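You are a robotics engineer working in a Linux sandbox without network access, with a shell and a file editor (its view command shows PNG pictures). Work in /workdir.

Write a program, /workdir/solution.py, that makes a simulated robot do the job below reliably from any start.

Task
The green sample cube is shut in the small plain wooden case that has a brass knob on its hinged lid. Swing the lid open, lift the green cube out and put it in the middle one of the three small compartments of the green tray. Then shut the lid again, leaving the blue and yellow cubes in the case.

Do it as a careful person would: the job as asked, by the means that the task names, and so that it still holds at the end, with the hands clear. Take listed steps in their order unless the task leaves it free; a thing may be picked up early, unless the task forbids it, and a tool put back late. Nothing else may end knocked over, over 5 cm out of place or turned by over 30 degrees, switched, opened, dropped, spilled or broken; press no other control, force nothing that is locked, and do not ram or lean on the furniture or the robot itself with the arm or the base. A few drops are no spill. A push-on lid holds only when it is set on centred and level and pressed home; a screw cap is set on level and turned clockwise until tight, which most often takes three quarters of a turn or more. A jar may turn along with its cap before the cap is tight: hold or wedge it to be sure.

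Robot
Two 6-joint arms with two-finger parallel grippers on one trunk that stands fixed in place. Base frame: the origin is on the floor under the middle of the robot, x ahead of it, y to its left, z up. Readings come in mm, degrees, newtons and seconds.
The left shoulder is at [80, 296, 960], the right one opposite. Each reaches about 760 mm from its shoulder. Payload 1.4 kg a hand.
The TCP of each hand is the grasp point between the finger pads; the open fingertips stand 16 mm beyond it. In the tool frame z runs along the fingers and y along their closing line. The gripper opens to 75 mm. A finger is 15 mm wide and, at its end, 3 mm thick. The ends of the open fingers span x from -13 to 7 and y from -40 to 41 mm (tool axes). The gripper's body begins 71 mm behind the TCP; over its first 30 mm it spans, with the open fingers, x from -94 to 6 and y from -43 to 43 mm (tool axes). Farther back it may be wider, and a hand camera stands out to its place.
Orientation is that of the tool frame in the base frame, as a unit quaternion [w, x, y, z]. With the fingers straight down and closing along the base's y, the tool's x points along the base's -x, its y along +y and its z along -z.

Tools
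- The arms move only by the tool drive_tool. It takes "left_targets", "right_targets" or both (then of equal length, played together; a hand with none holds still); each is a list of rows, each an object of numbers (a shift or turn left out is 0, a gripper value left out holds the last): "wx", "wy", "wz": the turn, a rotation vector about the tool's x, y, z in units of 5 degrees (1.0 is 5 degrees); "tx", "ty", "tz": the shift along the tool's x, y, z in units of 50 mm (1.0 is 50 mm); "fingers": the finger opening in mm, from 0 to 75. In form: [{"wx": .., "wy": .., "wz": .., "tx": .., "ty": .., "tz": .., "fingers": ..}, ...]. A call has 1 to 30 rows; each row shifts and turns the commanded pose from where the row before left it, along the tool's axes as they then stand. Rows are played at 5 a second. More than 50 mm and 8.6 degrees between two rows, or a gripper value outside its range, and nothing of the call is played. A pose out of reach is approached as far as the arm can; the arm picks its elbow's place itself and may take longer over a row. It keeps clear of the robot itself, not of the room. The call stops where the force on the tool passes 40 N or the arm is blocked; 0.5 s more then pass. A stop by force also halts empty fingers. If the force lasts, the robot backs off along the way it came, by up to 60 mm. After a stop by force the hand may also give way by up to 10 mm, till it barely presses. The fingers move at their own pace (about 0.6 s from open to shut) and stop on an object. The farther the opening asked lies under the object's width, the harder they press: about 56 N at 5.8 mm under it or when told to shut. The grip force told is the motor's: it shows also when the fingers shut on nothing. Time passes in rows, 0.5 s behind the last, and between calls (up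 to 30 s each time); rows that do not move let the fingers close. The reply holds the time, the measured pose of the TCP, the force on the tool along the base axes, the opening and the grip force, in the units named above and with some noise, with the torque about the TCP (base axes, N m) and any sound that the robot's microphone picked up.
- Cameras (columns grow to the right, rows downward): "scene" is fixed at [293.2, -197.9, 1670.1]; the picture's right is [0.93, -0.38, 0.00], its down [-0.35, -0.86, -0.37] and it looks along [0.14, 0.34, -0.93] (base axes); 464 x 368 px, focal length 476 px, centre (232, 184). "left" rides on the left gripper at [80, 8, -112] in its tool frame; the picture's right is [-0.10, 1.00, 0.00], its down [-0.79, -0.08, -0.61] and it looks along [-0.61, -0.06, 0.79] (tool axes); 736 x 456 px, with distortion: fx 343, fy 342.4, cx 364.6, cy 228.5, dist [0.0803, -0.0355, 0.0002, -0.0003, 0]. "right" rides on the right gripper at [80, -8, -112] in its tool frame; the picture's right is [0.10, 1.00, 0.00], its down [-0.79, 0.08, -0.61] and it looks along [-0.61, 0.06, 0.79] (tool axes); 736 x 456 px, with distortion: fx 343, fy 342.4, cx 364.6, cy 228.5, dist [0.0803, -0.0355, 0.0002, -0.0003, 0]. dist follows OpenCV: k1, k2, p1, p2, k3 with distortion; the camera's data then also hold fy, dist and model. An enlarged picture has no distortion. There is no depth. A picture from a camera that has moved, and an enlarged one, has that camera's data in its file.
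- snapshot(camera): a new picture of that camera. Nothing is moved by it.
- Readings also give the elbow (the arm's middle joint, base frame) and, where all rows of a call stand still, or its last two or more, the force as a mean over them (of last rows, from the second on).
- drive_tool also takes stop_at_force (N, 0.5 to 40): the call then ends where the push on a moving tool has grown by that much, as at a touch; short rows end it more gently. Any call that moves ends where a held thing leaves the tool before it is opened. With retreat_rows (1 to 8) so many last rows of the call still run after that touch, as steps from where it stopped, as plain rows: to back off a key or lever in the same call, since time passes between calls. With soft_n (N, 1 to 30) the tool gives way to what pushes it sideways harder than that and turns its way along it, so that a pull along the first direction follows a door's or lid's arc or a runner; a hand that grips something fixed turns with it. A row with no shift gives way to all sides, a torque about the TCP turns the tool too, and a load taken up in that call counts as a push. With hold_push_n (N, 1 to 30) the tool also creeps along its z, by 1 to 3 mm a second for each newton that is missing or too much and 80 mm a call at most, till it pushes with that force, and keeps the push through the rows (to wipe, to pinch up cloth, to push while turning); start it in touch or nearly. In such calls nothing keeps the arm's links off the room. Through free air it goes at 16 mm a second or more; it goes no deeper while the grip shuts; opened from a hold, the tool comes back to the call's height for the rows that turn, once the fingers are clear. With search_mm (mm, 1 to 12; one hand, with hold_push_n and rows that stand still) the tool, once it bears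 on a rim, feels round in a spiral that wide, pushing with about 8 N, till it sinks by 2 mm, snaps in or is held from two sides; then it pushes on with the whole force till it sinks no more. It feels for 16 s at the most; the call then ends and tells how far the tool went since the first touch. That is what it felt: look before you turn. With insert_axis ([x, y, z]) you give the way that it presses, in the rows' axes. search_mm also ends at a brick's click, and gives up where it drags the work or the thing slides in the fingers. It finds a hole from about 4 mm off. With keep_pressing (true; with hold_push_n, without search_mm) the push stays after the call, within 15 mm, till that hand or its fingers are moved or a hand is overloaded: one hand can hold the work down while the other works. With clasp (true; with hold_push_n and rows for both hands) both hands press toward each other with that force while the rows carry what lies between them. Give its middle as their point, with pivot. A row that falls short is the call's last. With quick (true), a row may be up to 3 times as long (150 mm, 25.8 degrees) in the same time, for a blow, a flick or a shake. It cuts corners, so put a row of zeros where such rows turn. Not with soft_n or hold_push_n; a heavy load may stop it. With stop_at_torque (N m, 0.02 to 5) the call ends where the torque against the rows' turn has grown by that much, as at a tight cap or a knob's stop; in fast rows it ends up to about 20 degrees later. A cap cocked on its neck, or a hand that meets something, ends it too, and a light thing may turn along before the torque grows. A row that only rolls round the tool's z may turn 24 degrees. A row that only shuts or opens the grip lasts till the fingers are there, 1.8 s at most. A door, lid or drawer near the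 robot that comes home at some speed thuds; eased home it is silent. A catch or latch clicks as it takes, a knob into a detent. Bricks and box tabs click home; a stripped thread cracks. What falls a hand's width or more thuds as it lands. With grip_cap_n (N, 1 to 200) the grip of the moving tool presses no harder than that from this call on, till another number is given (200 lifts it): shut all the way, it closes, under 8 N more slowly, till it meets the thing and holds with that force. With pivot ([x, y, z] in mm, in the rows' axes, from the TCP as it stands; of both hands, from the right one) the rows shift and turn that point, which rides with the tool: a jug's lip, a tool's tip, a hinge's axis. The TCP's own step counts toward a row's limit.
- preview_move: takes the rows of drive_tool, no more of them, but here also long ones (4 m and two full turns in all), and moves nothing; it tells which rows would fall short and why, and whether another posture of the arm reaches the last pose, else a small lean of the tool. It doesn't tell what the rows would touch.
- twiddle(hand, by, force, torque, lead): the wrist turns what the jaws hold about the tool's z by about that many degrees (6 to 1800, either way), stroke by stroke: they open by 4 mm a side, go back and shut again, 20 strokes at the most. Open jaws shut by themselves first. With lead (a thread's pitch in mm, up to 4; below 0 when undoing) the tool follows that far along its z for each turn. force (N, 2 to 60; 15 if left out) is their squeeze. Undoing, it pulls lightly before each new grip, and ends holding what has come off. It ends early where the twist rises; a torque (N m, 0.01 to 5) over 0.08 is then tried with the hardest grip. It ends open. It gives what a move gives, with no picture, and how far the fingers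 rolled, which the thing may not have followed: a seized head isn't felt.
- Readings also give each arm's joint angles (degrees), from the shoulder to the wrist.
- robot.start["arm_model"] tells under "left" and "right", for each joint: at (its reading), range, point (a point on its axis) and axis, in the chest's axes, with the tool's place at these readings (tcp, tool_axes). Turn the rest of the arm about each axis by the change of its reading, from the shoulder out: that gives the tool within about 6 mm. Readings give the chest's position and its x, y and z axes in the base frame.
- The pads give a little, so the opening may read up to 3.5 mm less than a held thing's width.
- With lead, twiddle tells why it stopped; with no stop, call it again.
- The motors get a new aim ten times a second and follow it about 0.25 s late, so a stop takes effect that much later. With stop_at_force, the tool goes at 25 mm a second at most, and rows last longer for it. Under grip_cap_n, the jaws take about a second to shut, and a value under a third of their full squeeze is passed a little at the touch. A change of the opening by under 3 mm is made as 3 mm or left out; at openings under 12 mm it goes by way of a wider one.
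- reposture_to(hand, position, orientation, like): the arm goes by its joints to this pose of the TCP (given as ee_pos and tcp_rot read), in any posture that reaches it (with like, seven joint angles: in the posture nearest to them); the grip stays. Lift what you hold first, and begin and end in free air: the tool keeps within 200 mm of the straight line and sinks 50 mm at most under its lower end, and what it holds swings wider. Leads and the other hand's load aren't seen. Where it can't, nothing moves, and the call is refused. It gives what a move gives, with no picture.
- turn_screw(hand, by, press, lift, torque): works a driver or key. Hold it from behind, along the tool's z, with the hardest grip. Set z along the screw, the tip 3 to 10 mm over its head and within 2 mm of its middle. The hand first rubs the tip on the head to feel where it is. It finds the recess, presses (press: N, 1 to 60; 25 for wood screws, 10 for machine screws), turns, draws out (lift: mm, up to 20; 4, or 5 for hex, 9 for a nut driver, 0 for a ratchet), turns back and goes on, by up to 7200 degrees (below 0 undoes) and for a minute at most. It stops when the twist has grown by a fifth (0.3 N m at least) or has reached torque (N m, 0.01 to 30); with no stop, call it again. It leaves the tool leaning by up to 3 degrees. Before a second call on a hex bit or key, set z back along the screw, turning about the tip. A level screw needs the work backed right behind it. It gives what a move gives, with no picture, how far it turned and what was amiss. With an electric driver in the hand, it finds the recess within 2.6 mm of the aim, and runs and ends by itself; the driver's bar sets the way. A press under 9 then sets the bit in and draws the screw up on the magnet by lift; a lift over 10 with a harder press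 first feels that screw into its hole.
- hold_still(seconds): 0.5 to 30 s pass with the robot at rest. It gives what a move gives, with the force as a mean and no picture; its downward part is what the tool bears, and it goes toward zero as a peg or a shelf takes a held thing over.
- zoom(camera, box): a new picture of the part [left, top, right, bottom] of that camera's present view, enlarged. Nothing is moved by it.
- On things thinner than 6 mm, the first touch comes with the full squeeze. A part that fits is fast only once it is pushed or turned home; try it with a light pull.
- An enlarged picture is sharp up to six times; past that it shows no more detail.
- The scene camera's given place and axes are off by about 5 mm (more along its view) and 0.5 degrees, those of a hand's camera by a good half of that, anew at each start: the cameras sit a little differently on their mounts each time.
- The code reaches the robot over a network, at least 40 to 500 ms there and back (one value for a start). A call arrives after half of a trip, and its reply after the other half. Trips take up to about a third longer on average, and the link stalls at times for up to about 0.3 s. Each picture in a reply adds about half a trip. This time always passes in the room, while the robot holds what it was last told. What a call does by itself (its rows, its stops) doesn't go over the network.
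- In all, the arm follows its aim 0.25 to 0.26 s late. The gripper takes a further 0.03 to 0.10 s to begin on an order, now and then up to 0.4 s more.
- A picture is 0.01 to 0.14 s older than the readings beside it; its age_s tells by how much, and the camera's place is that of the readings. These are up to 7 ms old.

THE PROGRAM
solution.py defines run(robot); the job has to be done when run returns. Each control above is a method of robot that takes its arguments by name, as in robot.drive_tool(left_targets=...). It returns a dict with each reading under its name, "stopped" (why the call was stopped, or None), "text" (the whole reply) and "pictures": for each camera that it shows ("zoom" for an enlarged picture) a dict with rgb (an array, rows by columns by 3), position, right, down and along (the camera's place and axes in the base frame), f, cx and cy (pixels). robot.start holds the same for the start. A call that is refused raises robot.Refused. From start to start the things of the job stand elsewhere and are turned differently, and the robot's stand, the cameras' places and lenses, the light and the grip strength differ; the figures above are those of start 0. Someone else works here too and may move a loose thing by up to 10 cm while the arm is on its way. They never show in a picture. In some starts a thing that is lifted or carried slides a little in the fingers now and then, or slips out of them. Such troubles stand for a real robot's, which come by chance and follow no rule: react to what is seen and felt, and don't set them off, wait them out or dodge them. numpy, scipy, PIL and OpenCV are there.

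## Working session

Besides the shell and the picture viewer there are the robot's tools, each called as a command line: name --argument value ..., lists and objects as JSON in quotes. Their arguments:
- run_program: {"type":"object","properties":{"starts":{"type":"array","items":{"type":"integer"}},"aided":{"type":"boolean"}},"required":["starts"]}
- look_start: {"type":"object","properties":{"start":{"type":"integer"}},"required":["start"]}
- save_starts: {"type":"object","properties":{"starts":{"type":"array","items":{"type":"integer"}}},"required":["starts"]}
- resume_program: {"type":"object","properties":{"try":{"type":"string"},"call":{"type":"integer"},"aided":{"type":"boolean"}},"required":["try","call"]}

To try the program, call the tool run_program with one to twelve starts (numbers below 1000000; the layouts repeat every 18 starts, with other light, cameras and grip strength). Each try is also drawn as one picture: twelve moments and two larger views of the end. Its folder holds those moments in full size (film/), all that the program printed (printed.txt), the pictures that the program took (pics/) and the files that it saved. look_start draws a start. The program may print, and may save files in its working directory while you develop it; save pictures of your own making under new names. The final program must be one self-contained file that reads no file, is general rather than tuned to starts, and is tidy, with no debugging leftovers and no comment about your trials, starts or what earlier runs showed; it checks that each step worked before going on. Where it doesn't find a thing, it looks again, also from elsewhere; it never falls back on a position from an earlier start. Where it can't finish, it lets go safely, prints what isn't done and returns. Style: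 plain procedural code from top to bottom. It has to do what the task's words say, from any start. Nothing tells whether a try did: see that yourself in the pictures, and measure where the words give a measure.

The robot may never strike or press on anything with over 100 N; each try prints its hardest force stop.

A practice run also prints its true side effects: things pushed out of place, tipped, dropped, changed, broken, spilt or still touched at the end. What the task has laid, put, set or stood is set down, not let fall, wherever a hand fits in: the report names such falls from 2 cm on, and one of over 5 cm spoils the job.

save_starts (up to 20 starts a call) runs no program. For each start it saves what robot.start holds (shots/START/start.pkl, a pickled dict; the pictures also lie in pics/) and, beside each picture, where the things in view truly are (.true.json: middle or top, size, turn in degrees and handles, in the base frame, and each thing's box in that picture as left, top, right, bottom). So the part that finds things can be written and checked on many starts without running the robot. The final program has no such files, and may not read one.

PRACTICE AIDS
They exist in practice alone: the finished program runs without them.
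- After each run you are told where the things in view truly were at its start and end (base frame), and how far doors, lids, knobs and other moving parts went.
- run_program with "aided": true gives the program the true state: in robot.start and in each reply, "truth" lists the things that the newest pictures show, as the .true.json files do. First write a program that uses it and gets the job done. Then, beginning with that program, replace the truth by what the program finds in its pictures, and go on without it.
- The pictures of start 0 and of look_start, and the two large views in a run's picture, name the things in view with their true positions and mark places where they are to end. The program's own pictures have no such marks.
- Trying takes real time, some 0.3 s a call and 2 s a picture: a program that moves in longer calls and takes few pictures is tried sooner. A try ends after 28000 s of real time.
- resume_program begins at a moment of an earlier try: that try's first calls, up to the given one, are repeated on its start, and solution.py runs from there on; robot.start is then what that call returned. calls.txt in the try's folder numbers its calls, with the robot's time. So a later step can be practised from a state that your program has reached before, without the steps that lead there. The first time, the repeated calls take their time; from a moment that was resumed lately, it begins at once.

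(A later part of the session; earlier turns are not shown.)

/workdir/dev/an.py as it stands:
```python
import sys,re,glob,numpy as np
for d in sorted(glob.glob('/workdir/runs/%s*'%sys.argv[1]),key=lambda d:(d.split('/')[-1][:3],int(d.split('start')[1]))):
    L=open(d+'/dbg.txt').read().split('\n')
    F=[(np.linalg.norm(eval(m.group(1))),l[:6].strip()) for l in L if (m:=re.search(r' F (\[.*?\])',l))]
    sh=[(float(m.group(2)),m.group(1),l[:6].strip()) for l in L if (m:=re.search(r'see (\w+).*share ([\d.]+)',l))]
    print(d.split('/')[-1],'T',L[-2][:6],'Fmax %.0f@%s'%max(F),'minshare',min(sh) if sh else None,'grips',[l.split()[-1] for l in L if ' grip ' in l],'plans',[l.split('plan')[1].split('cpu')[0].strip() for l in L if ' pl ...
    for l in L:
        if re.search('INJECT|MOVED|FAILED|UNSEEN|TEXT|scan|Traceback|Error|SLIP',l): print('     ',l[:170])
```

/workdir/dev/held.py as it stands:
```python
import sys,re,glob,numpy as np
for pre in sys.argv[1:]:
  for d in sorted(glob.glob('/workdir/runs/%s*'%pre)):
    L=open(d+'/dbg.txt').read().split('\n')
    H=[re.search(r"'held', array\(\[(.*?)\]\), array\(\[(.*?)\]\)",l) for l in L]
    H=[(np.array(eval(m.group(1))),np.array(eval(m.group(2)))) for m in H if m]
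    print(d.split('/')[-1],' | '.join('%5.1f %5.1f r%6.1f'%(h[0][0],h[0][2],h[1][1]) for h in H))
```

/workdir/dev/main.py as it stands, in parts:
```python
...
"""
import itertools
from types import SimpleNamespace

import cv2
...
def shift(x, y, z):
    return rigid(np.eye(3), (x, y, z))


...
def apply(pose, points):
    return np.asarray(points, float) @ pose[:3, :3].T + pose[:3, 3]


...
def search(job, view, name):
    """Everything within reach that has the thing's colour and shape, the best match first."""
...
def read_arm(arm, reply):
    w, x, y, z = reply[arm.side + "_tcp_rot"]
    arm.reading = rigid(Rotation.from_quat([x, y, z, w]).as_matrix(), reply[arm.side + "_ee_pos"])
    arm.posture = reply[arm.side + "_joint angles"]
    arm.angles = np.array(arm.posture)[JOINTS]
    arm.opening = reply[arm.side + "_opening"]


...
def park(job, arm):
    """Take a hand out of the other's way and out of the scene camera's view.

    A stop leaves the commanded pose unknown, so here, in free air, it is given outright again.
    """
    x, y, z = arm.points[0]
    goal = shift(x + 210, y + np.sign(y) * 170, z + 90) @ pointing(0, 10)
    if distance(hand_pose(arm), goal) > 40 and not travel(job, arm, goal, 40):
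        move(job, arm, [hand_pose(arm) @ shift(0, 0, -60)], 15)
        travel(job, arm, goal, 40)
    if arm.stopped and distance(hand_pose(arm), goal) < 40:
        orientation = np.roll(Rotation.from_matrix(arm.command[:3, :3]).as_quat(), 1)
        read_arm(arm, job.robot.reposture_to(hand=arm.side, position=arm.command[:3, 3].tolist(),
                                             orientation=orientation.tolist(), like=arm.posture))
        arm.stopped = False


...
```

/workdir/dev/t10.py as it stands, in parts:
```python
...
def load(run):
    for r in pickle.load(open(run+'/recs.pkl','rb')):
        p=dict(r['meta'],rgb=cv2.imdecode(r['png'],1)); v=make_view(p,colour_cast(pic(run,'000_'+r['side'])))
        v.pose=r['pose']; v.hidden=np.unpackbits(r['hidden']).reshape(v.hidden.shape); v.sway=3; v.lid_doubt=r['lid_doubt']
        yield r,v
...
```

```bash
cd /workdir && for d in runs/020_*; do echo $d; grep -E "PROBE|see cube|truth|grip" $d/dbg.txt | sed -n '/see cube/,/grip 17/p' | cut -c1-200; done
```

```text
runs/020_start205
  63.6   see cube same [528.7 111.9 767.8] yaw 89.8 lid 0.0 n 30 share 1.00 twist [-0.1  2.4 -1.3] offset [ -1.3 -16.4 -14.8] img 9 
  71.1   see cube same [529.8 111.9 767.6] yaw 90.5 lid 0.0 n 41 share 1.00 twist [-0.6  2.8 -0.9] offset [ -0.6 -16.1 -15.2] img 11 
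  78.0   PROBE hand [525.5 110.7 774.1] reading [526.1 126.8 789.3] true cube [] held [2.8 0.  7.6] [   0.  -130.2    0. ] 0.00
  78.0   grip 29.3
  80.9   PROBE hand [525.  109.2 828. ] reading [525.6 125.3 843.2] true cube [] held [-1.4  0.  12.6] [   0.  -131.5   -0.1] 1.00
  87.9   PROBE hand [ 423.4 -206.7  821.1] reading [ 424.  -190.6  836.3] true cube [] held [ 5.6  0.  11.4] [  -0.2 -137.    -0.2] 0.98
  90.5   PROBE hand [ 419.9 -208.   818. ] reading [ 426.5 -197.5  825.9] true cube [] held [ 5.8 -0.1 12. ] [  -0.2 -135.5    0. ] 1.00
  92.0   PROBE hand [ 425.1 -205.4  822.7] reading [ 431.7 -194.9  830.6] true cube [] held [ 5.7 -0.  12.4] [  -0.2 -134.8   -0.3] 1.00
  95.0   PROBE hand [ 421.3 -207.1  795.5] reading [ 427.8 -194.9  804. ] true cube [] held [ 5.9 -0.2 12.2] [  -0.2 -135.1    0. ] 0.39
  96.5   PROBE hand [ 422.7 -205.9  796.4] reading [ 429.2 -193.7  804.9] true cube [] held [ 6.1 -0.2 12.1] [  -0.2 -134.8    0.1] 0.39
  98.3   PROBE hand [ 424.3 -204.9  782.3] reading [ 430.8 -192.7  790.8] true cube [] held [ 5.8 -0.  12.4] [  -0.2 -135.    -0.2] 0.11
 129.1    grip 17.3
runs/020_start207731
  59.0   see cube same [526.1 116.7 770.6] yaw -0.8 lid 0.0 n 32 share 1.00 twist [ 4.8 -1.4 -1.4] offset [-5.4 -0.8 -0.5] img 9 
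  64.3   see cube same [526.6 116.7 770. ] yaw -1.3 lid 0.0 n 41 share 1.00 twist [ 5.  -1.1 -1.8] offset [-6.4 -3.5 -0.9] img 11 
  70.0   PROBE hand [522.4 117.  775.9] reading [528.8 120.5 776.8] true cube [] held [1.4 0.  7.9] [  -0.  -140.1   -0. ] 0.00
  70.0   grip 29.2
  72.6   PROBE hand [520.9 117.3 833.6] reading [527.3 120.8 834.5] true cube [] held [-2.5 -0.2 11.8] [   0.3 -142.1    0.3] 1.00
  78.9   PROBE hand [ 428.6 -201.   823.3] reading [ 435.  -197.5  824.2] true cube [] held [-0.7  0.1  8.9] [   0.5 -144.     0.1] 1.00
  81.1   PROBE hand [ 426.7 -200.3  818.7] reading [ 428.8 -199.8  819.9] true cube [] held [-0.6 -0.   8.6] [   0.5 -144.2    0.2] 1.00
  83.8   PROBE hand [ 426.7 -198.3  793.2] reading [ 429.2 -198.4  795.9] true cube [] held [-1.   0.1  9. ] [   0.6 -144.9    0.2] 0.74
  85.4   PROBE hand [ 429.  -198.1  778.1] reading [ 431.5 -198.2  780.8] true cube [] held [-0.4 -0.   8.7] [   0.5 -144.3    0.2] 0.32
 117.9    grip 17.2
runs/020_start402119
  67.5   see cube same [537.3 115.8 769.4] yaw 89.8 lid 0.0 n 31 share 1.00 twist [-2.5  2.1  2.3] offset [  8.6  -8.7 -12.6] img 9 
  71.4   see cube same [540.2 116.4 768.2] yaw 89.5 lid 0.0 n 37 share 1.00 twist [-2.6  1.7  2. ] offset [  7.6  -7.8 -13.7] img 11 
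  83.4   PROBE hand [536.3 117.9 777.1] reading [528.7 125.7 790.8] true cube [] held [2.8 0.  7.6] [  -0. -130.   -0.] 0.00
  83.4   grip 29.2
  86.3   PROBE hand [536.2 115.2 833.6] reading [528.6 123.  847.3] true cube [] held [ 1.2  0.2 11.9] [   0.2 -133.2    0.1] 1.00
  93.3   PROBE hand [ 438.6 -200.3  824.7] reading [ 431.  -192.5  838.4] true cube [] held [ 4.5  0.  14.7] [   0. -128.    0.] 1.00
  96.3   PROBE hand [ 434.3 -199.5  822.2] reading [ 428.3 -195.2  824.8] true cube [] held [ 4.   0.1 14.5] [   0.1 -130.4    0.2] 1.00
  99.1   PROBE hand [ 434.9 -200.8  797.3] reading [ 429.9 -195.4  800.3] true cube [] held [ 5.5  0.1 13.3] [   0.1 -129.2    0.1] 0.36
 101.0   PROBE hand [ 434.9 -200.7  782.2] reading [ 429.9 -195.3  785.2] true cube [] held [ 4.6  0.  14.3] [   0.  -129.1    0.1] 0.00
 134.4    grip 17.3
```

```bash
cd /workdir && ls runs/020_start205/pics | grep right | grep png | tr '\n' ' '; grep -n snapshot runs/020_start205/calls.txt | head -30
```

```text
000_right.png 042_right.png 046_right.png 052_right.png 055_right.png 058_right.png 059_right.png 061_right.png 063_right.png 064_right.png 067_right.png 069_right.png 071_right.png 3:3 5.8 s snapshot
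8:8 13.7 s snapshot
11:11 17.7 s snapshot
13:13 20.5 s snapshot
16:16 27.2 s snapshot
18:18 30.9 s snapshot
20:20 34.6 s snapshot
22:22 37.9 s snapshot
27:27 51.7 s snapshot
33:33 64.0 s snapshot
36:36 71.5 s snapshot
41:41 78.3 s snapshot
43:43 81.2 s snapshot
45:45 88.2 s snapshot
46:46 88.8 s snapshot
48:48 90.7 s snapshot
50:50 92.3 s snapshot
51:51 92.8 s snapshot
53:53 95.3 s snapshot
55:55 96.8 s snapshot
57:57 98.6 s snapshot
61:61 105.8 s snapshot
67:67 116.6 s snapshot
70:70 121.7 s snapshot
73:73 125.7 s snapshot
76:76 132.0 s snapshot
78:78 135.5 s snapshot
80:80 139.2 s snapshot
82:82 142.6 s snapshot
87:87 156.3 s snapshot
```

```bash
cd /workdir && python - <<'E'
import cv2,numpy as np
ims=[cv2.resize(cv2.imread('runs/020_start205/pics/%03d_right.png'%n)[90:280,280:480],None,fx=2,fy=2,interpolation=cv2.INTER_CUBIC) for n in (55,58,61,69)]
cv2.imwrite('/tmp/m.png',np.hstack(ims))
E
```

```text
(no output)
```

View /tmp/m.png

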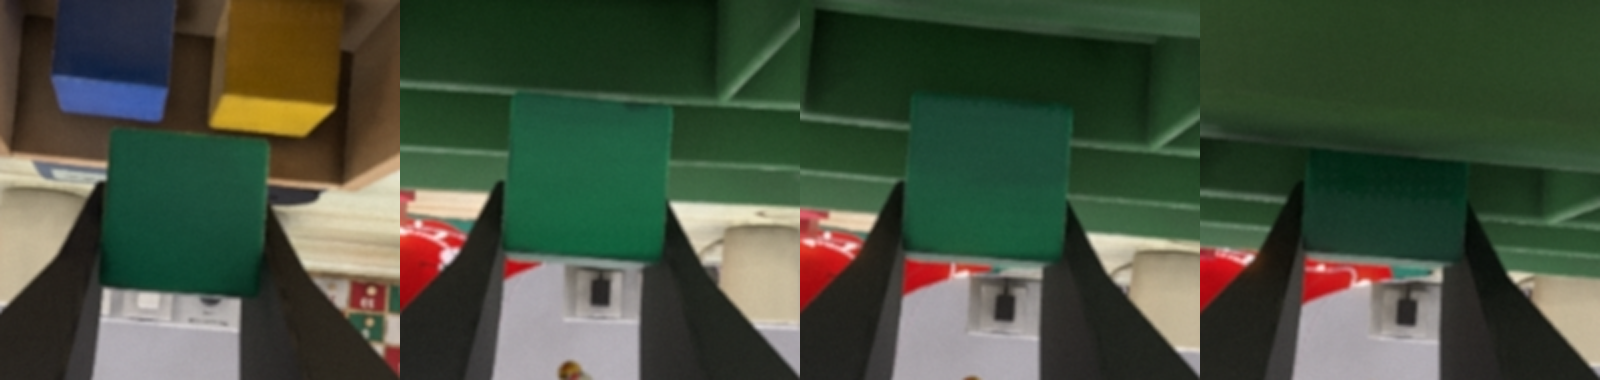

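```bash
cd /workdir && cat > dev/rim.py <<'E'
import sys,re,glob,pickle,numpy as np
sys.path.insert(0,'dev'); import main as M
out=[]
for pre in sys.argv[1:]:
  for d in sorted(glob.glob('/workdir/runs/%s*'%pre)):
    L=open(d+'/dbg.txt').read().split('\n'); R=pickle.load(open(d+'/recs.pkl','rb'))
    S=[l for l in L if ' see ' in l]
    i=next((i for i,l in enumerate(S) if 'see tray' in l and 'held' in l),None)
    if i is None: continue
    off=lambda l:np.array(re.search(r'offset \[(.*?)\]',l).group(1).split(),float)
    r=next(r for r in R if r['name']=='tray' and r['held'] is not None)
    cube=M.apply(M.shift(*(off(S[i])-off(S[i-1])))@r['hand']@r['held'],M.CUBE)
    out.append((round(cube[:,2].min()-r['things']['tray'][2,3]-35,1),d.split('/')[-1],r['side']))
print(sorted(out))
E
python dev/rim.py 013 018 019 020
```

```text
[(np.float64(8.0), '019_start207731', 'left'), (np.float64(9.2), '018_start207', 'left'), (np.float64(10.5), '018_start206', 'left'), (np.float64(10.8), '018_start203', 'left'), (np.float64(12.1), '019_start48213', 'left'), (np.float64(12.5), '019_start131552', 'left'), (np.float64(13.1), '019_start402119', 'right'), (np.float64(13.4), '018_start202', 'left'), (np.float64(13.5), '013_start103', 'left'), (np.float64(13.6), '020_start207731', 'left'), (np.float64(13.9), '013_start108', 'left'), (np.float64(13.9), '019_start613377', 'left'), (np.float64(14.5), '019_start318846', 'left'), (np.float64(14.7), '018_start204', 'left'), (np.float64(14.8), '019_start912764', 'left'), (np.float64(15.1), '020_start205', 'right'), (np.float64(15.9), '018_start209', 'left'), (np.float64(16.4), '013_start102', 'left'), (np.float64(17.5), '018_start200', 'left'), (np.float64(18.1), '018_start210', 'right'), (np.float64(18.3), '019_start724598', 'right'), (np.float64(18.9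), '013_start106', 'left'), (np.float64(20.1), '019_start987005', 'left'), (np.float64(20.9), '018_start201', 'right'), (np.float64(21.0), '020_start402119', 'right'), (np.float64(21.1), '019_start555020', 'right'), (np.float64(21.2), '013_start105', 'left'), (np.float64(21.5), '018_start205', 'right'), (np.float64(22.0), '013_start110', 'left'), (np.float64(22.4), '018_start208', 'right'), (np.float64(22.6), '013_start107', 'left'), (np.float64(22.8), '019_start90417', 'right'), (np.float64(23.4), '018_start211', 'right'), (np.float64(24.2), '013_start109', 'right'), (np.float64(28.1), '013_start100', 'left'), (np.float64(28.3), '019_start800341', 'right'), (np.float64(29.2), '013_start104', 'right'), (np.float64(34.9), '013_start101', 'right'), (np.float64(43.7), '013_start17', 'right')]
```

```bash
cd /workdir && python - <<'E'
s=open('dev/main.py').read()
old='''        orientation = np.roll(Rotation.from_matrix(arm.command[:3, :3]).as_quat(), 1)
        read_arm(arm, job.robot.reposture_to(hand=arm.side, position=arm.command[:3, 3].tolist(),
                                             orientation=orientation.tolist(), like=arm.posture))
        arm.stopped = False
'''
new='''        position = arm.command[:3, 3].tolist()
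        orientation = np.roll(Rotation.from_matrix(arm.command[:3, :3]).as_quat(), 1).tolist()
        with suppress(job.robot.Refused):
            read_arm(arm, job.robot.reposture_to(hand=arm.side, position=position,
                                                 orientation=orientation, like=arm.posture))
            arm.stopped = False
'''
assert old in s
s=s.replace(old,new).replace("import itertools\n","import itertools\nfrom contextlib import suppress\n",1)
open('dev/main.py','w').write(s)
E
cat dev/main.py dev/harness.py > solution.py; cat dev/faults.py
```

```text
# ======== fault injection (development only)
import random as _random
_F=SimpleNamespace(kind=None,done=False,phase=None,n=0)
def _pick(robot):
    rng=_random.Random(int(robot.start['pictures']['scene']['rgb'].sum())+_SALT); _F.rng=rng
    _F.kind=rng.choice(_KINDS); _F.part=rng.uniform(0.05,0.95); _F.when=rng.choice([0,1])
    print('FAULT',_F.kind,round(_F.part,2),_F.when)
_move0=move
def move(job,arm,poses,step=30):
    hit=not _F.done and ((_F.kind=='drop' and arm.held is not None and step==20) or (_F.kind=='knob' and step==10 and len(poses)>4 and holds_knob(arm) and (_F.n>0)==bool(_F.when) and _F.rng.random()<0.4))
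    if hit:
        _F.done=True
        way=in_steps([hand_pose(arm)]+poses,step); k=max(1,int(len(way)*_F.part))
        _move0(job,arm,way[:k],step+1); _log('INJECT',_F.kind,hand_pose(arm)[:3,3],job.lid)
        drive(job,arm,[{'fingers':45}]); drive(job,arm,[{'fingers':45}]); drive(job,arm,[{'fingers':0}])
        return _move0(job,arm,way[k:] or way[-1:],step+1)
    return _move0(job,arm,poses,step)
def _displace(job,name):
    a=_F.rng.uniform(0,6.283); r=_F.rng.uniform(30,100); d=shift(r*np.cos(a),r*np.sin(a),0); _F.done=True
    _log('INJECT',name,d[:3,3])
    if 'cube' in job.things and inside(job,name,job.things['cube']): job.things['cube']=job.known['cube']=d@job.things['cube']
    job.things[name]=job.known[name]=d@job.things[name]
_swing0=swing_lid
def swing_lid(job,open_it):
    if _F.kind=='case' and not _F.done and open_it!=bool(_F.when): _displace(job,'case')
    _swing0(job,open_it); _F.n+=1
_mc0=move_cube
def move_cube(job):
    if _F.kind in('tray','case2') and not _F.done: _displace(job,_F.kind[:4])
    _mc0(job)
_ps0=plan_swing
def plan_swing(job):
    p=_ps0(job)
    if _F.kind=='tilt84': p.tilt=84; p.heading=(-15,-30)[_F.when]
    return p
_pc0=plan_carry
def plan_carry(job,cube,floor):
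    if _F.kind=='relay' and inside(job,'case',cube) and distance(floor,job.things['tray']@COMPARTMENT)<5: return None
    return _pc0(job,cube,floor)
_put0=put_cube
def put_cube(job,plan,name,spot):
    if _F.kind=='back' and not _F.done:
        if name=='tray': return False
        _F.done=True
    if _F.kind=='letgo' and not _F.done:
        _F.done=name=='case'; return False
    return _put0(job,plan,name,spot)
_run1=run
def run(robot):
    _pick(robot); _run1(robot)
_move1=move
def move(job,arm,poses,step=30):
    if _F.kind=='thud' and step==10 and len(poses)>15 and _F.n>0 and holds_knob(arm):
        for i in range(0,len(poses),3):
            _move1(job,arm,poses[i:i+3],step); job.robot.snapshot(camera='scene')
        return True
    return _move1(job,arm,poses,step)
```

run_program --starts '[300,301,302,303,304,305,306,307,308,309,310,311]'

```text
start 300: the program ran to its end; ended at 140 s after 86 calls; force stops 0; side effects: none; picture: runs/021_start300/film.png
truly, at the start (base frame, mm): cube case lid middle [540.0, 121.0, 802.0], turned to -0.0 degrees (shut 0.0, open 105.0); tray's small middle compartment top [437.0, -200.0, 754.0], turned -90.0 degrees; compartment tray middle [510.0, -200.0, 767.0], turned -90.0 degrees; cube case middle [540.0, 120.0, 774.0], turned 180.0 degrees
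truly, at the end (base frame, mm): cube case lid middle [537.0, 120.0, 802.0], turned to -0.0 degrees (shut 0.0, open 105.0); cube middle [439.0, -205.0, 769.0], turned -150.0 degrees; tray's small middle compartment top [437.0, -200.0, 754.0], turned -90.0 degrees; cube middle [624.0, -469.0, 765.0], turned -90.0 degrees; cube middle [623.0, -508.0, 765.0], turned -88.0 degrees; cube middle [626.0, -431.0, 765.0], turned -96.0 degrees; compartment tray middle [510.0, -200.0, 767.0], turned -90.0 degrees; cube middle [626.0, -547.0, 765.0], turned -87.0 degrees
truly, parts that move: cube case lid turns from 0 (shut) to 105 (open) degrees: -0 at the start, -0 to 105 on the way, -0 at the end; read key slides from 0 (shut) to 2 (open) mm: -0 at the start, -0 to -0 on the way, -0 at the end; turntable key slides from 0 (shut) to 2 (open) mm: -0 at the start, -0 to -0 on the way, -0 at the end
Done: the green cube is in its compartment and the lid is shut.

start 301: the program ran to its end; ended at 129 s after 84 calls; force stops 0; side effects: none; picture: runs/021_start301/film.png
truly, at the start (base frame, mm): cube case lid middle [540.0, 121.0, 802.0], turned to -0.0 degrees (shut 0.0, open 105.0); tray's small middle compartment top [437.0, -200.0, 754.0], turned -90.0 degrees; cube case middle [540.0, 120.0, 774.0], turned -180.0 degrees; compartment tray middle [510.0, -200.0, 767.0], turned -90.0 degrees
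truly, at the end (base frame, mm): cube case lid middle [534.0, 120.0, 802.0], turned to -0.0 degrees (shut 0.0, open 105.0); cube middle [438.0, -201.0, 769.0], turned -20.0 degrees; tray's small middle compartment top [437.0, -200.0, 754.0], turned -90.0 degrees; cube middle [624.0, -469.0, 765.0], turned -90.0 degrees; cube middle [624.0, -508.0, 765.0], turned -87.0 degrees; cube middle [626.0, -431.0, 765.0], turned -96.0 degrees; compartment tray middle [510.0, -200.0, 767.0], turned -90.0 degrees; cube middle [626.0, -547.0, 765.0], turned -87.0 degrees
truly, parts that move: cube case lid turns from 0 (shut) to 105 (open) degrees: -0 at the start, -0 to 105 on the way, -0 at the end; read key slides from 0 (shut) to 2 (open) mm: -0 at the start, -0 to -0 on the way, -0 at the end; turntable key slides from 0 (shut) to 2 (open) mm: -0 at the start, -0 to -0 on the way, -0 at the end
Done: the green cube is in its compartment and the lid is shut.

start 302: the program ran to its end; ended at 124 s after 79 calls; force stops 0; side effects: none; picture: runs/021_start302/film.png
truly, at the start (base frame, mm): cube case lid middle [540.0, 121.0, 802.0], turned to -0.0 degrees (shut 0.0, open 105.0); tray's small middle compartment top [437.0, -200.0, 754.0], turned -90.0 degrees; cube case middle [540.0, 120.0, 774.0], turned 180.0 degrees; compartment tray middle [510.0, -200.0, 767.0], turned -90.0 degrees
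truly, at the end (base frame, mm): cube case lid middle [535.0, 122.0, 802.0], turned to -0.0 degrees (shut 0.0, open 105.0); cube middle [440.0, -200.0, 769.0], turned -91.0 degrees; tray's small middle compartment top [437.0, -200.0, 754.0], turned -90.0 degrees; cube middle [624.0, -469.0, 765.0], turned -90.0 degrees; compartment tray middle [510.0, -200.0, 767.0], turned -90.0 degrees; cube middle [623.0, -508.0, 765.0], turned -88.0 degrees; cube middle [626.0, -431.0, 765.0], turned -96.0 degrees; cube middle [626.0, -547.0, 765.0], turned -87.0 degrees
truly, parts that move: cube case lid turns from 0 (shut) to 105 (open) degrees: -0 at the start, -0 to 105 on the way, -0 at the end; read key slides from 0 (shut) to 2 (open) mm: -0 at the start, -0 to -0 on the way, -0 at the end; turntable key slides from 0 (shut) to 2 (open) mm: -0 at the start, -0 to -0 on the way, -0 at the end
Done: the green cube is in its compartment and the lid is shut.

start 303: the program ran to its end; ended at 126 s after 82 calls; force stops 0; side effects: none; picture: runs/021_start303/film.png
truly, at the start (base frame, mm): cube case lid middle [540.0, 121.0, 802.0], turned to -0.0 degrees (shut 0.0, open 105.0); tray's small middle compartment top [437.0, -200.0, 754.0], turned -90.0 degrees; compartment tray middle [510.0, -200.0, 767.0], turned -90.0 degrees; cube case middle [540.0, 120.0, 774.0], turned -180.0 degrees
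truly, at the end (base frame, mm): cube case lid middle [537.0, 119.0, 802.0], turned to -0.0 degrees (shut 0.0, open 105.0); cube middle [439.0, -206.0, 769.0], turned -159.0 degrees; tray's small middle compartment top [437.0, -200.0, 754.0], turned -90.0 degrees; cube middle [624.0, -469.0, 765.0], turned -90.0 degrees; cube middle [624.0, -508.0, 765.0], turned -87.0 degrees; cube middle [626.0, -431.0, 765.0], turned -96.0 degrees; cube middle [626.0, -547.0, 765.0], turned -87.0 degrees; compartment tray middle [510.0, -200.0, 767.0], turned -90.0 degrees
truly, parts that move: cube case lid turns from 0 (shut) to 105 (open) degrees: -0 at the start, -0 to 105 on the way, -0 at the end; read key slides from 0 (shut) to 2 (open) mm: -0 at the start, -0 to -0 on the way, -0 at the end; turntable key slides from 0 (shut) to 2 (open) mm: -0 at the start, -0 to -0 on the way, -0 at the end
Done: the green cube is in its compartment and the lid is shut.

start 304: the program ran to its end; ended at 137 s after 86 calls; force stops 0; side effects: none; picture: runs/021_start304/film.png
truly, at the start (base frame, mm): cube case lid middle [540.0, 121.0, 802.0], turned to -0.0 degrees (shut 0.0, open 105.0); tray's small middle compartment top [437.0, -200.0, 754.0], turned -90.0 degrees; compartment tray middle [510.0, -200.0, 767.0], turned -90.0 degrees; cube case middle [540.0, 120.0, 774.0], turned 180.0 degrees
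truly, at the end (base frame, mm): cube case lid middle [538.0, 121.0, 802.0], turned to -0.0 degrees (shut 0.0, open 105.0); cube middle [440.0, -197.0, 769.0], turned -90.0 degrees; tray's small middle compartment top [437.0, -200.0, 754.0], turned -90.0 degrees; cube middle [624.0, -469.0, 765.0], turned -90.0 degrees; cube middle [623.0, -508.0, 765.0], turned -88.0 degrees; cube middle [626.0, -431.0, 765.0], turned -96.0 degrees; compartment tray middle [510.0, -200.0, 767.0], turned -90.0 degrees; cube middle [626.0, -547.0, 765.0], turned -87.0 degrees
truly, parts that move: cube case lid turns from 0 (shut) to 105 (open) degrees: -0 at the start, -0 to 105 on the way, -0 at the end; read key slides from 0 (shut) to 2 (open) mm: -0 at the start, -0 to -0 on the way, -0 at the end; turntable key slides from 0 (shut) to 2 (open) mm: -0 at the start, -0 to -0 on the way, -0 at the end
Done: the green cube is in its compartment and the lid is shut.

start 305: the program ran to its end; ended at 128 s after 86 calls; force stops 0; side effects: none; picture: runs/021_start305/film.png
truly, at the start (base frame, mm): cube case lid middle [540.0, 121.0, 802.0], turned to -0.0 degrees (shut 0.0, open 105.0); tray's small middle compartment top [437.0, -200.0, 754.0], turned -90.0 degrees; cube case middle [540.0, 120.0, 774.0], turned 180.0 degrees; compartment tray middle [510.0, -200.0, 767.0], turned -90.0 degrees
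truly, at the end (base frame, mm): cube case lid middle [537.0, 120.0, 802.0], turned to -0.0 degrees (shut 0.0, open 105.0); cube middle [438.0, -199.0, 769.0], turned -89.0 degrees; tray's small middle compartment top [437.0, -200.0, 754.0], turned -90.0 degrees; cube middle [624.0, -469.0, 765.0], turned -90.0 degrees; cube middle [623.0, -508.0, 765.0], turned -88.0 degrees; cube middle [626.0, -431.0, 765.0], turned -96.0 degrees; compartment tray middle [510.0, -200.0, 767.0], turned -90.0 degrees; cube middle [626.0, -547.0, 765.0], turned -87.0 degrees
truly, parts that move: cube case lid turns from 0 (shut) to 105 (open) degrees: -0 at the start, -0 to 105 on the way, -0 at the end; read key slides from 0 (shut) to 2 (open) mm: -0 at the start, -0 to -0 on the way, -0 at the end; turntable key slides from 0 (shut) to 2 (open) mm: -0 at the start, -0 to -0 on the way, -0 at the end
Done: the green cube is in its compartment and the lid is shut.

start 306: the program ran to its end; ended at 151 s after 86 calls; force stops 0; side effects: none; picture: runs/021_start306/film.png
truly, at the start (base frame, mm): cube case lid middle [540.0, 171.0, 802.0], turned to -0.0 degrees (shut 0.0, open 105.0); tray's small middle compartment top [437.0, -150.0, 754.0], turned -90.0 degrees; cube case middle [540.0, 170.0, 774.0], turned 180.0 degrees; compartment tray middle [510.0, -150.0, 767.0], turned -90.0 degrees
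truly, at the end (base frame, mm): cube case lid middle [533.0, 172.0, 802.0], turned to -0.0 degrees (shut 0.0, open 105.0); cube middle [441.0, -149.0, 769.0], turned 0.0 degrees; tray's small middle compartment top [437.0, -150.0, 754.0], turned -90.0 degrees; cube middle [483.0, 193.0, 770.0], turned -90.0 degrees; cube middle [624.0, -458.0, 765.0], turned -88.0 degrees; cube middle [624.0, -419.0, 765.0], turned -90.0 degrees; cube middle [626.0, -497.0, 765.0], turned -87.0 degrees; cube middle [626.0, -381.0, 765.0], turned -96.0 degrees
truly, parts that move: cube case lid turns from 0 (shut) to 105 (open) degrees: -0 at the start, -0 to 105 on the way, -0 at the end; read key slides from 0 (shut) to 2 (open) mm: -0 at the start, -0 to -0 on the way, -0 at the end; turntable key slides from 0 (shut) to 2 (open) mm: -0 at the start, -0 to -0 on the way, -0 at the end
Done: the green cube is in its compartment and the lid is shut.

start 307: the program ran to its end; ended at 149 s after 89 calls; force stops 0; side effects: none; picture: runs/021_start307/film.png
truly, at the start (base frame, mm): cube case lid middle [490.0, 121.0, 802.0], turned to -0.0 degrees (shut 0.0, open 105.0); tray's small middle compartment top [387.0, -200.0, 754.0], turned -90.0 degrees; cube case middle [490.0, 120.0, 774.0], turned 180.0 degrees; compartment tray middle [460.0, -200.0, 767.0], turned -90.0 degrees; read key middle [658.0, 112.0, 776.0], slid to -0.0 (shut 0.0, open 2.0)
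truly, at the end (base frame, mm): cube case lid middle [481.0, 116.0, 802.0], turned to -0.0 degrees (shut 0.0, open 105.0); cube middle [393.0, -197.0, 769.0], turned -91.0 degrees; tray's small middle compartment top [387.0, -200.0, 754.0], turned -90.0 degrees; cube middle [574.0, -469.0, 765.0], turned -90.0 degrees; cube middle [576.0, -431.0, 765.0], turned -96.0 degrees; cube middle [573.0, -508.0, 765.0], turned -88.0 degrees; cube middle [576.0, -547.0, 765.0], turned -87.0 degrees; compartment tray middle [460.0, -200.0, 767.0], turned -90.0 degrees; cube middle [433.0, 137.0, 770.0], turned -91.0 degrees; sorting board middle [610.0, 360.0, 758.0], turned -90.0 degrees
truly, parts that move: cube case lid turns from 0 (shut) to 105 (open) degrees: -0 at the start, -0 to 105 on the way, -0 at the end; read key slides from 0 (shut) to 2 (open) mm: -0 at the start, -0 to -0 on the way, -0 at the end; turntable key slides from 0 (shut) to 2 (open) mm: -0 at the start, -0 to -0 on the way, -0 at the end
Done: the green cube is in its compartment and the lid is shut.

start 308: the program ran to its end; ended at 136 s after 87 calls; force stops 0; side effects: none; picture: runs/021_start308/film.png
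truly, at the start (base frame, mm): cube case lid middle [590.0, 171.0, 802.0], turned to -0.0 degrees (shut 0.0, open 105.0); tray's small middle compartment top [487.0, -150.0, 754.0], turned -90.0 degrees; cube case middle [590.0, 170.0, 774.0], turned 180.0 degrees; compartment tray middle [560.0, -150.0, 767.0], turned -90.0 degrees
truly, at the end (base frame, mm): cube case lid middle [583.0, 171.0, 802.0], turned to -0.0 degrees (shut 0.0, open 105.0); cube middle [490.0, -151.0, 769.0], turned -100.0 degrees; tray's small middle compartment top [487.0, -150.0, 754.0], turned -90.0 degrees
truly, parts that move: cube case lid turns from 0 (shut) to 105 (open) degrees: -0 at the start, -0 to 105 on the way, -0 at the end; read key slides from 0 (shut) to 2 (open) mm: -0 at the start, -0 to -0 on the way, -0 at the end; turntable key slides from 0 (shut) to 2 (open) mm: -0 at the start, -0 to -0 on the way, -0 at the end
Done: the green cube is in its compartment and the lid is shut.

start 309: the program ran to its end; ended at 136 s after 82 calls; force stops 0; side effects: none; picture: runs/021_start309/film.png
truly, at the start (base frame, mm): cube case lid middle [540.0, 121.0, 802.0], turned to -0.0 degrees (shut 0.0, open 105.0); tray's small middle compartment top [437.0, -200.0, 754.0], turned -90.0 degrees; cube case middle [540.0, 120.0, 774.0], turned 180.0 degrees; compartment tray middle [510.0, -200.0, 767.0], turned -90.0 degrees
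truly, at the end (base frame, mm): cube case lid middle [536.0, 121.0, 802.0], turned to -0.0 degrees (shut 0.0, open 105.0); cube middle [439.0, -199.0, 769.0], turned -90.0 degrees; tray's small middle compartment top [437.0, -200.0, 754.0], turned -90.0 degrees; cube middle [624.0, -469.0, 765.0], turned -90.0 degrees; cube middle [623.0, -508.0, 765.0], turned -88.0 degrees; cube middle [626.0, -431.0, 765.0], turned -96.0 degrees; cube middle [626.0, -547.0, 765.0], turned -87.0 degrees; compartment tray middle [510.0, -200.0, 767.0], turned -90.0 degrees
truly, parts that move: cube case lid turns from 0 (shut) to 105 (open) degrees: -0 at the start, -0 to 105 on the way, -0 at the end; read key slides from 0 (shut) to 2 (open) mm: -0 at the start, -0 to -0 on the way, -0 at the end; turntable key slides from 0 (shut) to 2 (open) mm: -0 at the start, -0 to -0 on the way, -0 at the end
Done: the green cube is in its compartment and the lid is shut.

start 310: the program ran to its end; ended at 142 s after 88 calls; force stops 0; side effects: none; picture: runs/021_start310/film.png
truly, at the start (base frame, mm): cube case lid middle [540.0, 171.0, 802.0], turned to -0.0 degrees (shut 0.0, open 105.0); tray's small middle compartment top [437.0, -150.0, 754.0], turned -90.0 degrees; cube case middle [540.0, 170.0, 774.0], turned 180.0 degrees; compartment tray middle [510.0, -150.0, 767.0], turned -90.0 degrees
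truly, at the end (base frame, mm): cube case lid middle [532.0, 169.0, 802.0], turned to -0.0 degrees (shut 0.0, open 105.0); cube middle [438.0, -151.0, 769.0], turned -30.0 degrees; tray's small middle compartment top [437.0, -150.0, 754.0], turned -90.0 degrees; cube middle [481.0, 189.0, 770.0], turned -89.0 degrees; cube middle [624.0, -458.0, 765.0], turned -88.0 degrees; cube middle [626.0, -497.0, 765.0], turned -87.0 degrees; cube middle [624.0, -419.0, 765.0], turned -90.0 degrees; cube middle [626.0, -381.0, 765.0], turned -96.0 degrees
truly, parts that move: cube case lid turns from 0 (shut) to 105 (open) degrees: -0 at the start, -0 to 105 on the way, -0 at the end; read key slides from 0 (shut) to 2 (open) mm: -0 at the start, -0 to -0 on the way, -0 at the end; turntable key slides from 0 (shut) to 2 (open) mm: -0 at the start, -0 to -0 on the way, -0 at the end
Done: the green cube is in its compartment and the lid is shut.

start 311: the program ran to its end; ended at 134 s after 87 calls; force stops 0; side effects: none; picture: runs/021_start311/film.png
truly, at the start (base frame, mm): cube case lid middle [490.0, 121.0, 802.0], turned to -0.0 degrees (shut 0.0, open 105.0); tray's small middle compartment top [387.0, -200.0, 754.0], turned -90.0 degrees; cube case middle [490.0, 120.0, 774.0], turned 180.0 degrees; compartment tray middle [460.0, -200.0, 767.0], turned -90.0 degrees; read key middle [658.0, 112.0, 776.0], slid to -0.0 (shut 0.0, open 2.0)
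truly, at the end (base frame, mm): cube case lid middle [484.0, 121.0, 802.0], turned to -0.0 degrees (shut 0.0, open 105.0); cube middle [386.0, -204.0, 769.0], turned -170.0 degrees; tray's small middle compartment top [387.0, -200.0, 754.0], turned -90.0 degrees; cube middle [574.0, -469.0, 765.0], turned -90.0 degrees; cube middle [573.0, -508.0, 765.0], turned -88.0 degrees; cube middle [576.0, -431.0, 765.0], turned -96.0 degrees; cube middle [576.0, -547.0, 765.0], turned -87.0 degrees; compartment tray middle [460.0, -200.0, 767.0], turned -90.0 degrees; cube middle [436.0, 141.0, 770.0], turned -89.0 degrees; sorting board middle [610.0, 360.0, 758.0], turned -90.0 degrees
truly, parts that move: cube case lid turns from 0 (shut) to 105 (open) degrees: -0 at the start, -0 to 105 on the way, -0 at the end; read key slides from 0 (shut) to 2 (open) mm: -0 at the start, -0 to -0 on the way, -0 at the end; turntable key slides from 0 (shut) to 2 (open) mm: -0 at the start, -0 to -0 on the way, -0 at the end
Done: the green cube is in its compartment and the lid is shut.
```

```bash
cd /workdir && python dev/an.py 021; python dev/held.py 021
```

```text
021_start300 T  137.8 Fmax 16@79.9 minshare (0.89, 'case', '59.0') grips ['17.2', '29.2', '17.2'] plans ['left -30 78', "('left', 40)", 'left -30 78']
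021_start301 T  127.4 Fmax 14@72.0 minshare (0.85, 'case', '58.0') grips ['17.0', '29.2', '17.0'] plans ['left -30 78', "('left', 45)", 'left -30 78']
021_start302 T  122.6 Fmax 16@59.0 minshare (0.92, 'case', '59.0') grips ['17.1', '29.3', '17.1'] plans ['left -30 78', "('right', 50)", 'left -30 78']
021_start303 T  124.1 Fmax 14@71.6 minshare (0.92, 'case', '30.7') grips ['17.2', '29.2', '17.2'] plans ['left -30 78', "('left', 35)", 'left -30 78']
       118.0    TEXT None ['heard: thud']
021_start304 T  135.5 Fmax 16@62.2 minshare (0.86, 'case', '62.2') grips ['17.0', '29.2', '17.0'] plans ['left -30 78', "('right', 50)", 'left -30 78']
021_start305 T  126.2 Fmax 13@54.2 minshare (0.92, 'case', '100.8') grips ['17.3', '29.3', '17.3'] plans ['left -30 78', "('right', 50)", 'left -30 78']
       120.4    TEXT None ['heard: thud']
021_start306 T  148.1 Fmax 14@82.8 minshare (0.84, 'case', '69.2') grips ['17.2', '29.4', '17.2'] plans ['left -30 72', "('left', 45)", 'left -30 72']
       141.5    TEXT None ['heard: thud']
021_start307 T  146.6 Fmax 10@123.8 minshare (0.91, 'case', '117.7') grips ['17.2', '29.2', '17.2'] plans ['left -30 78', "('right', 45)", 'left -30 78']
       140.6    TEXT None ['heard: thud']
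021_start308 T  134.2 Fmax 15@75.7 minshare (0.94, 'case', '119.5') grips ['17.2', '29.2', '17.2'] plans ['left -30 72', "('left', 45)", 'left -30 72']
021_start309 T  133.6 Fmax 11@59.7 minshare (0.89, 'case', '63.5') grips ['17.0', '29.3', '17.3'] plans ['left -30 78', "('right', 50)", 'left -30 78']
021_start310 T  140.0 Fmax 12@80.2 minshare (0.94, 'case', '110.1') grips ['17.0', '29.4', '17.0'] plans ['left -30 72', "('left', 30)", 'left -30 72']
021_start311 T  132.3 Fmax 16@75.0 minshare (0.93, 'case', '106.4') grips ['17.1', '29.4', '17.2'] plans ['left -30 78', "('left', 30)", 'left -30 78']
       126.7    TEXT None ['heard: thud']
021_start300   0.4   8.0 r-140.7 |   1.1   5.9 r-143.1
021_start301  -1.6   4.9 r-139.5 |  -1.6   4.4 r-140.8
021_start302  -1.1   9.3 r-130.5 |  -0.8   7.7 r-133.3
021_start303   0.1  10.3 r-147.5 |   0.7   9.0 r-148.8
021_start304  -1.5   9.1 r-132.0 |  -1.7   6.7 r-138.0
021_start305  -2.4   9.9 r-128.7 |  -1.7   8.7 r-128.0
021_start306   1.3   6.2 r-139.1 |   1.4   5.8 r-139.6
021_start307   2.8   7.9 r-140.2 |   2.8   8.2 r-139.5
021_start308   0.5   7.0 r-142.9 |   0.3   7.9 r-141.5
021_start309  -1.7   9.3 r-131.7 |  -1.9  10.3 r-128.5
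021_start310   2.5  10.3 r-152.1 |   3.0   8.7 r-153.5
021_start311   2.3  12.5 r-149.0 |   2.2  12.5 r-149.7
```

```bash
cd /workdir && (cat dev/main.py dev/harness.py; echo "_SALT=11; _KINDS=['drop']"; cat dev/faults.py) > solution.py
```

```text
(no output)
```

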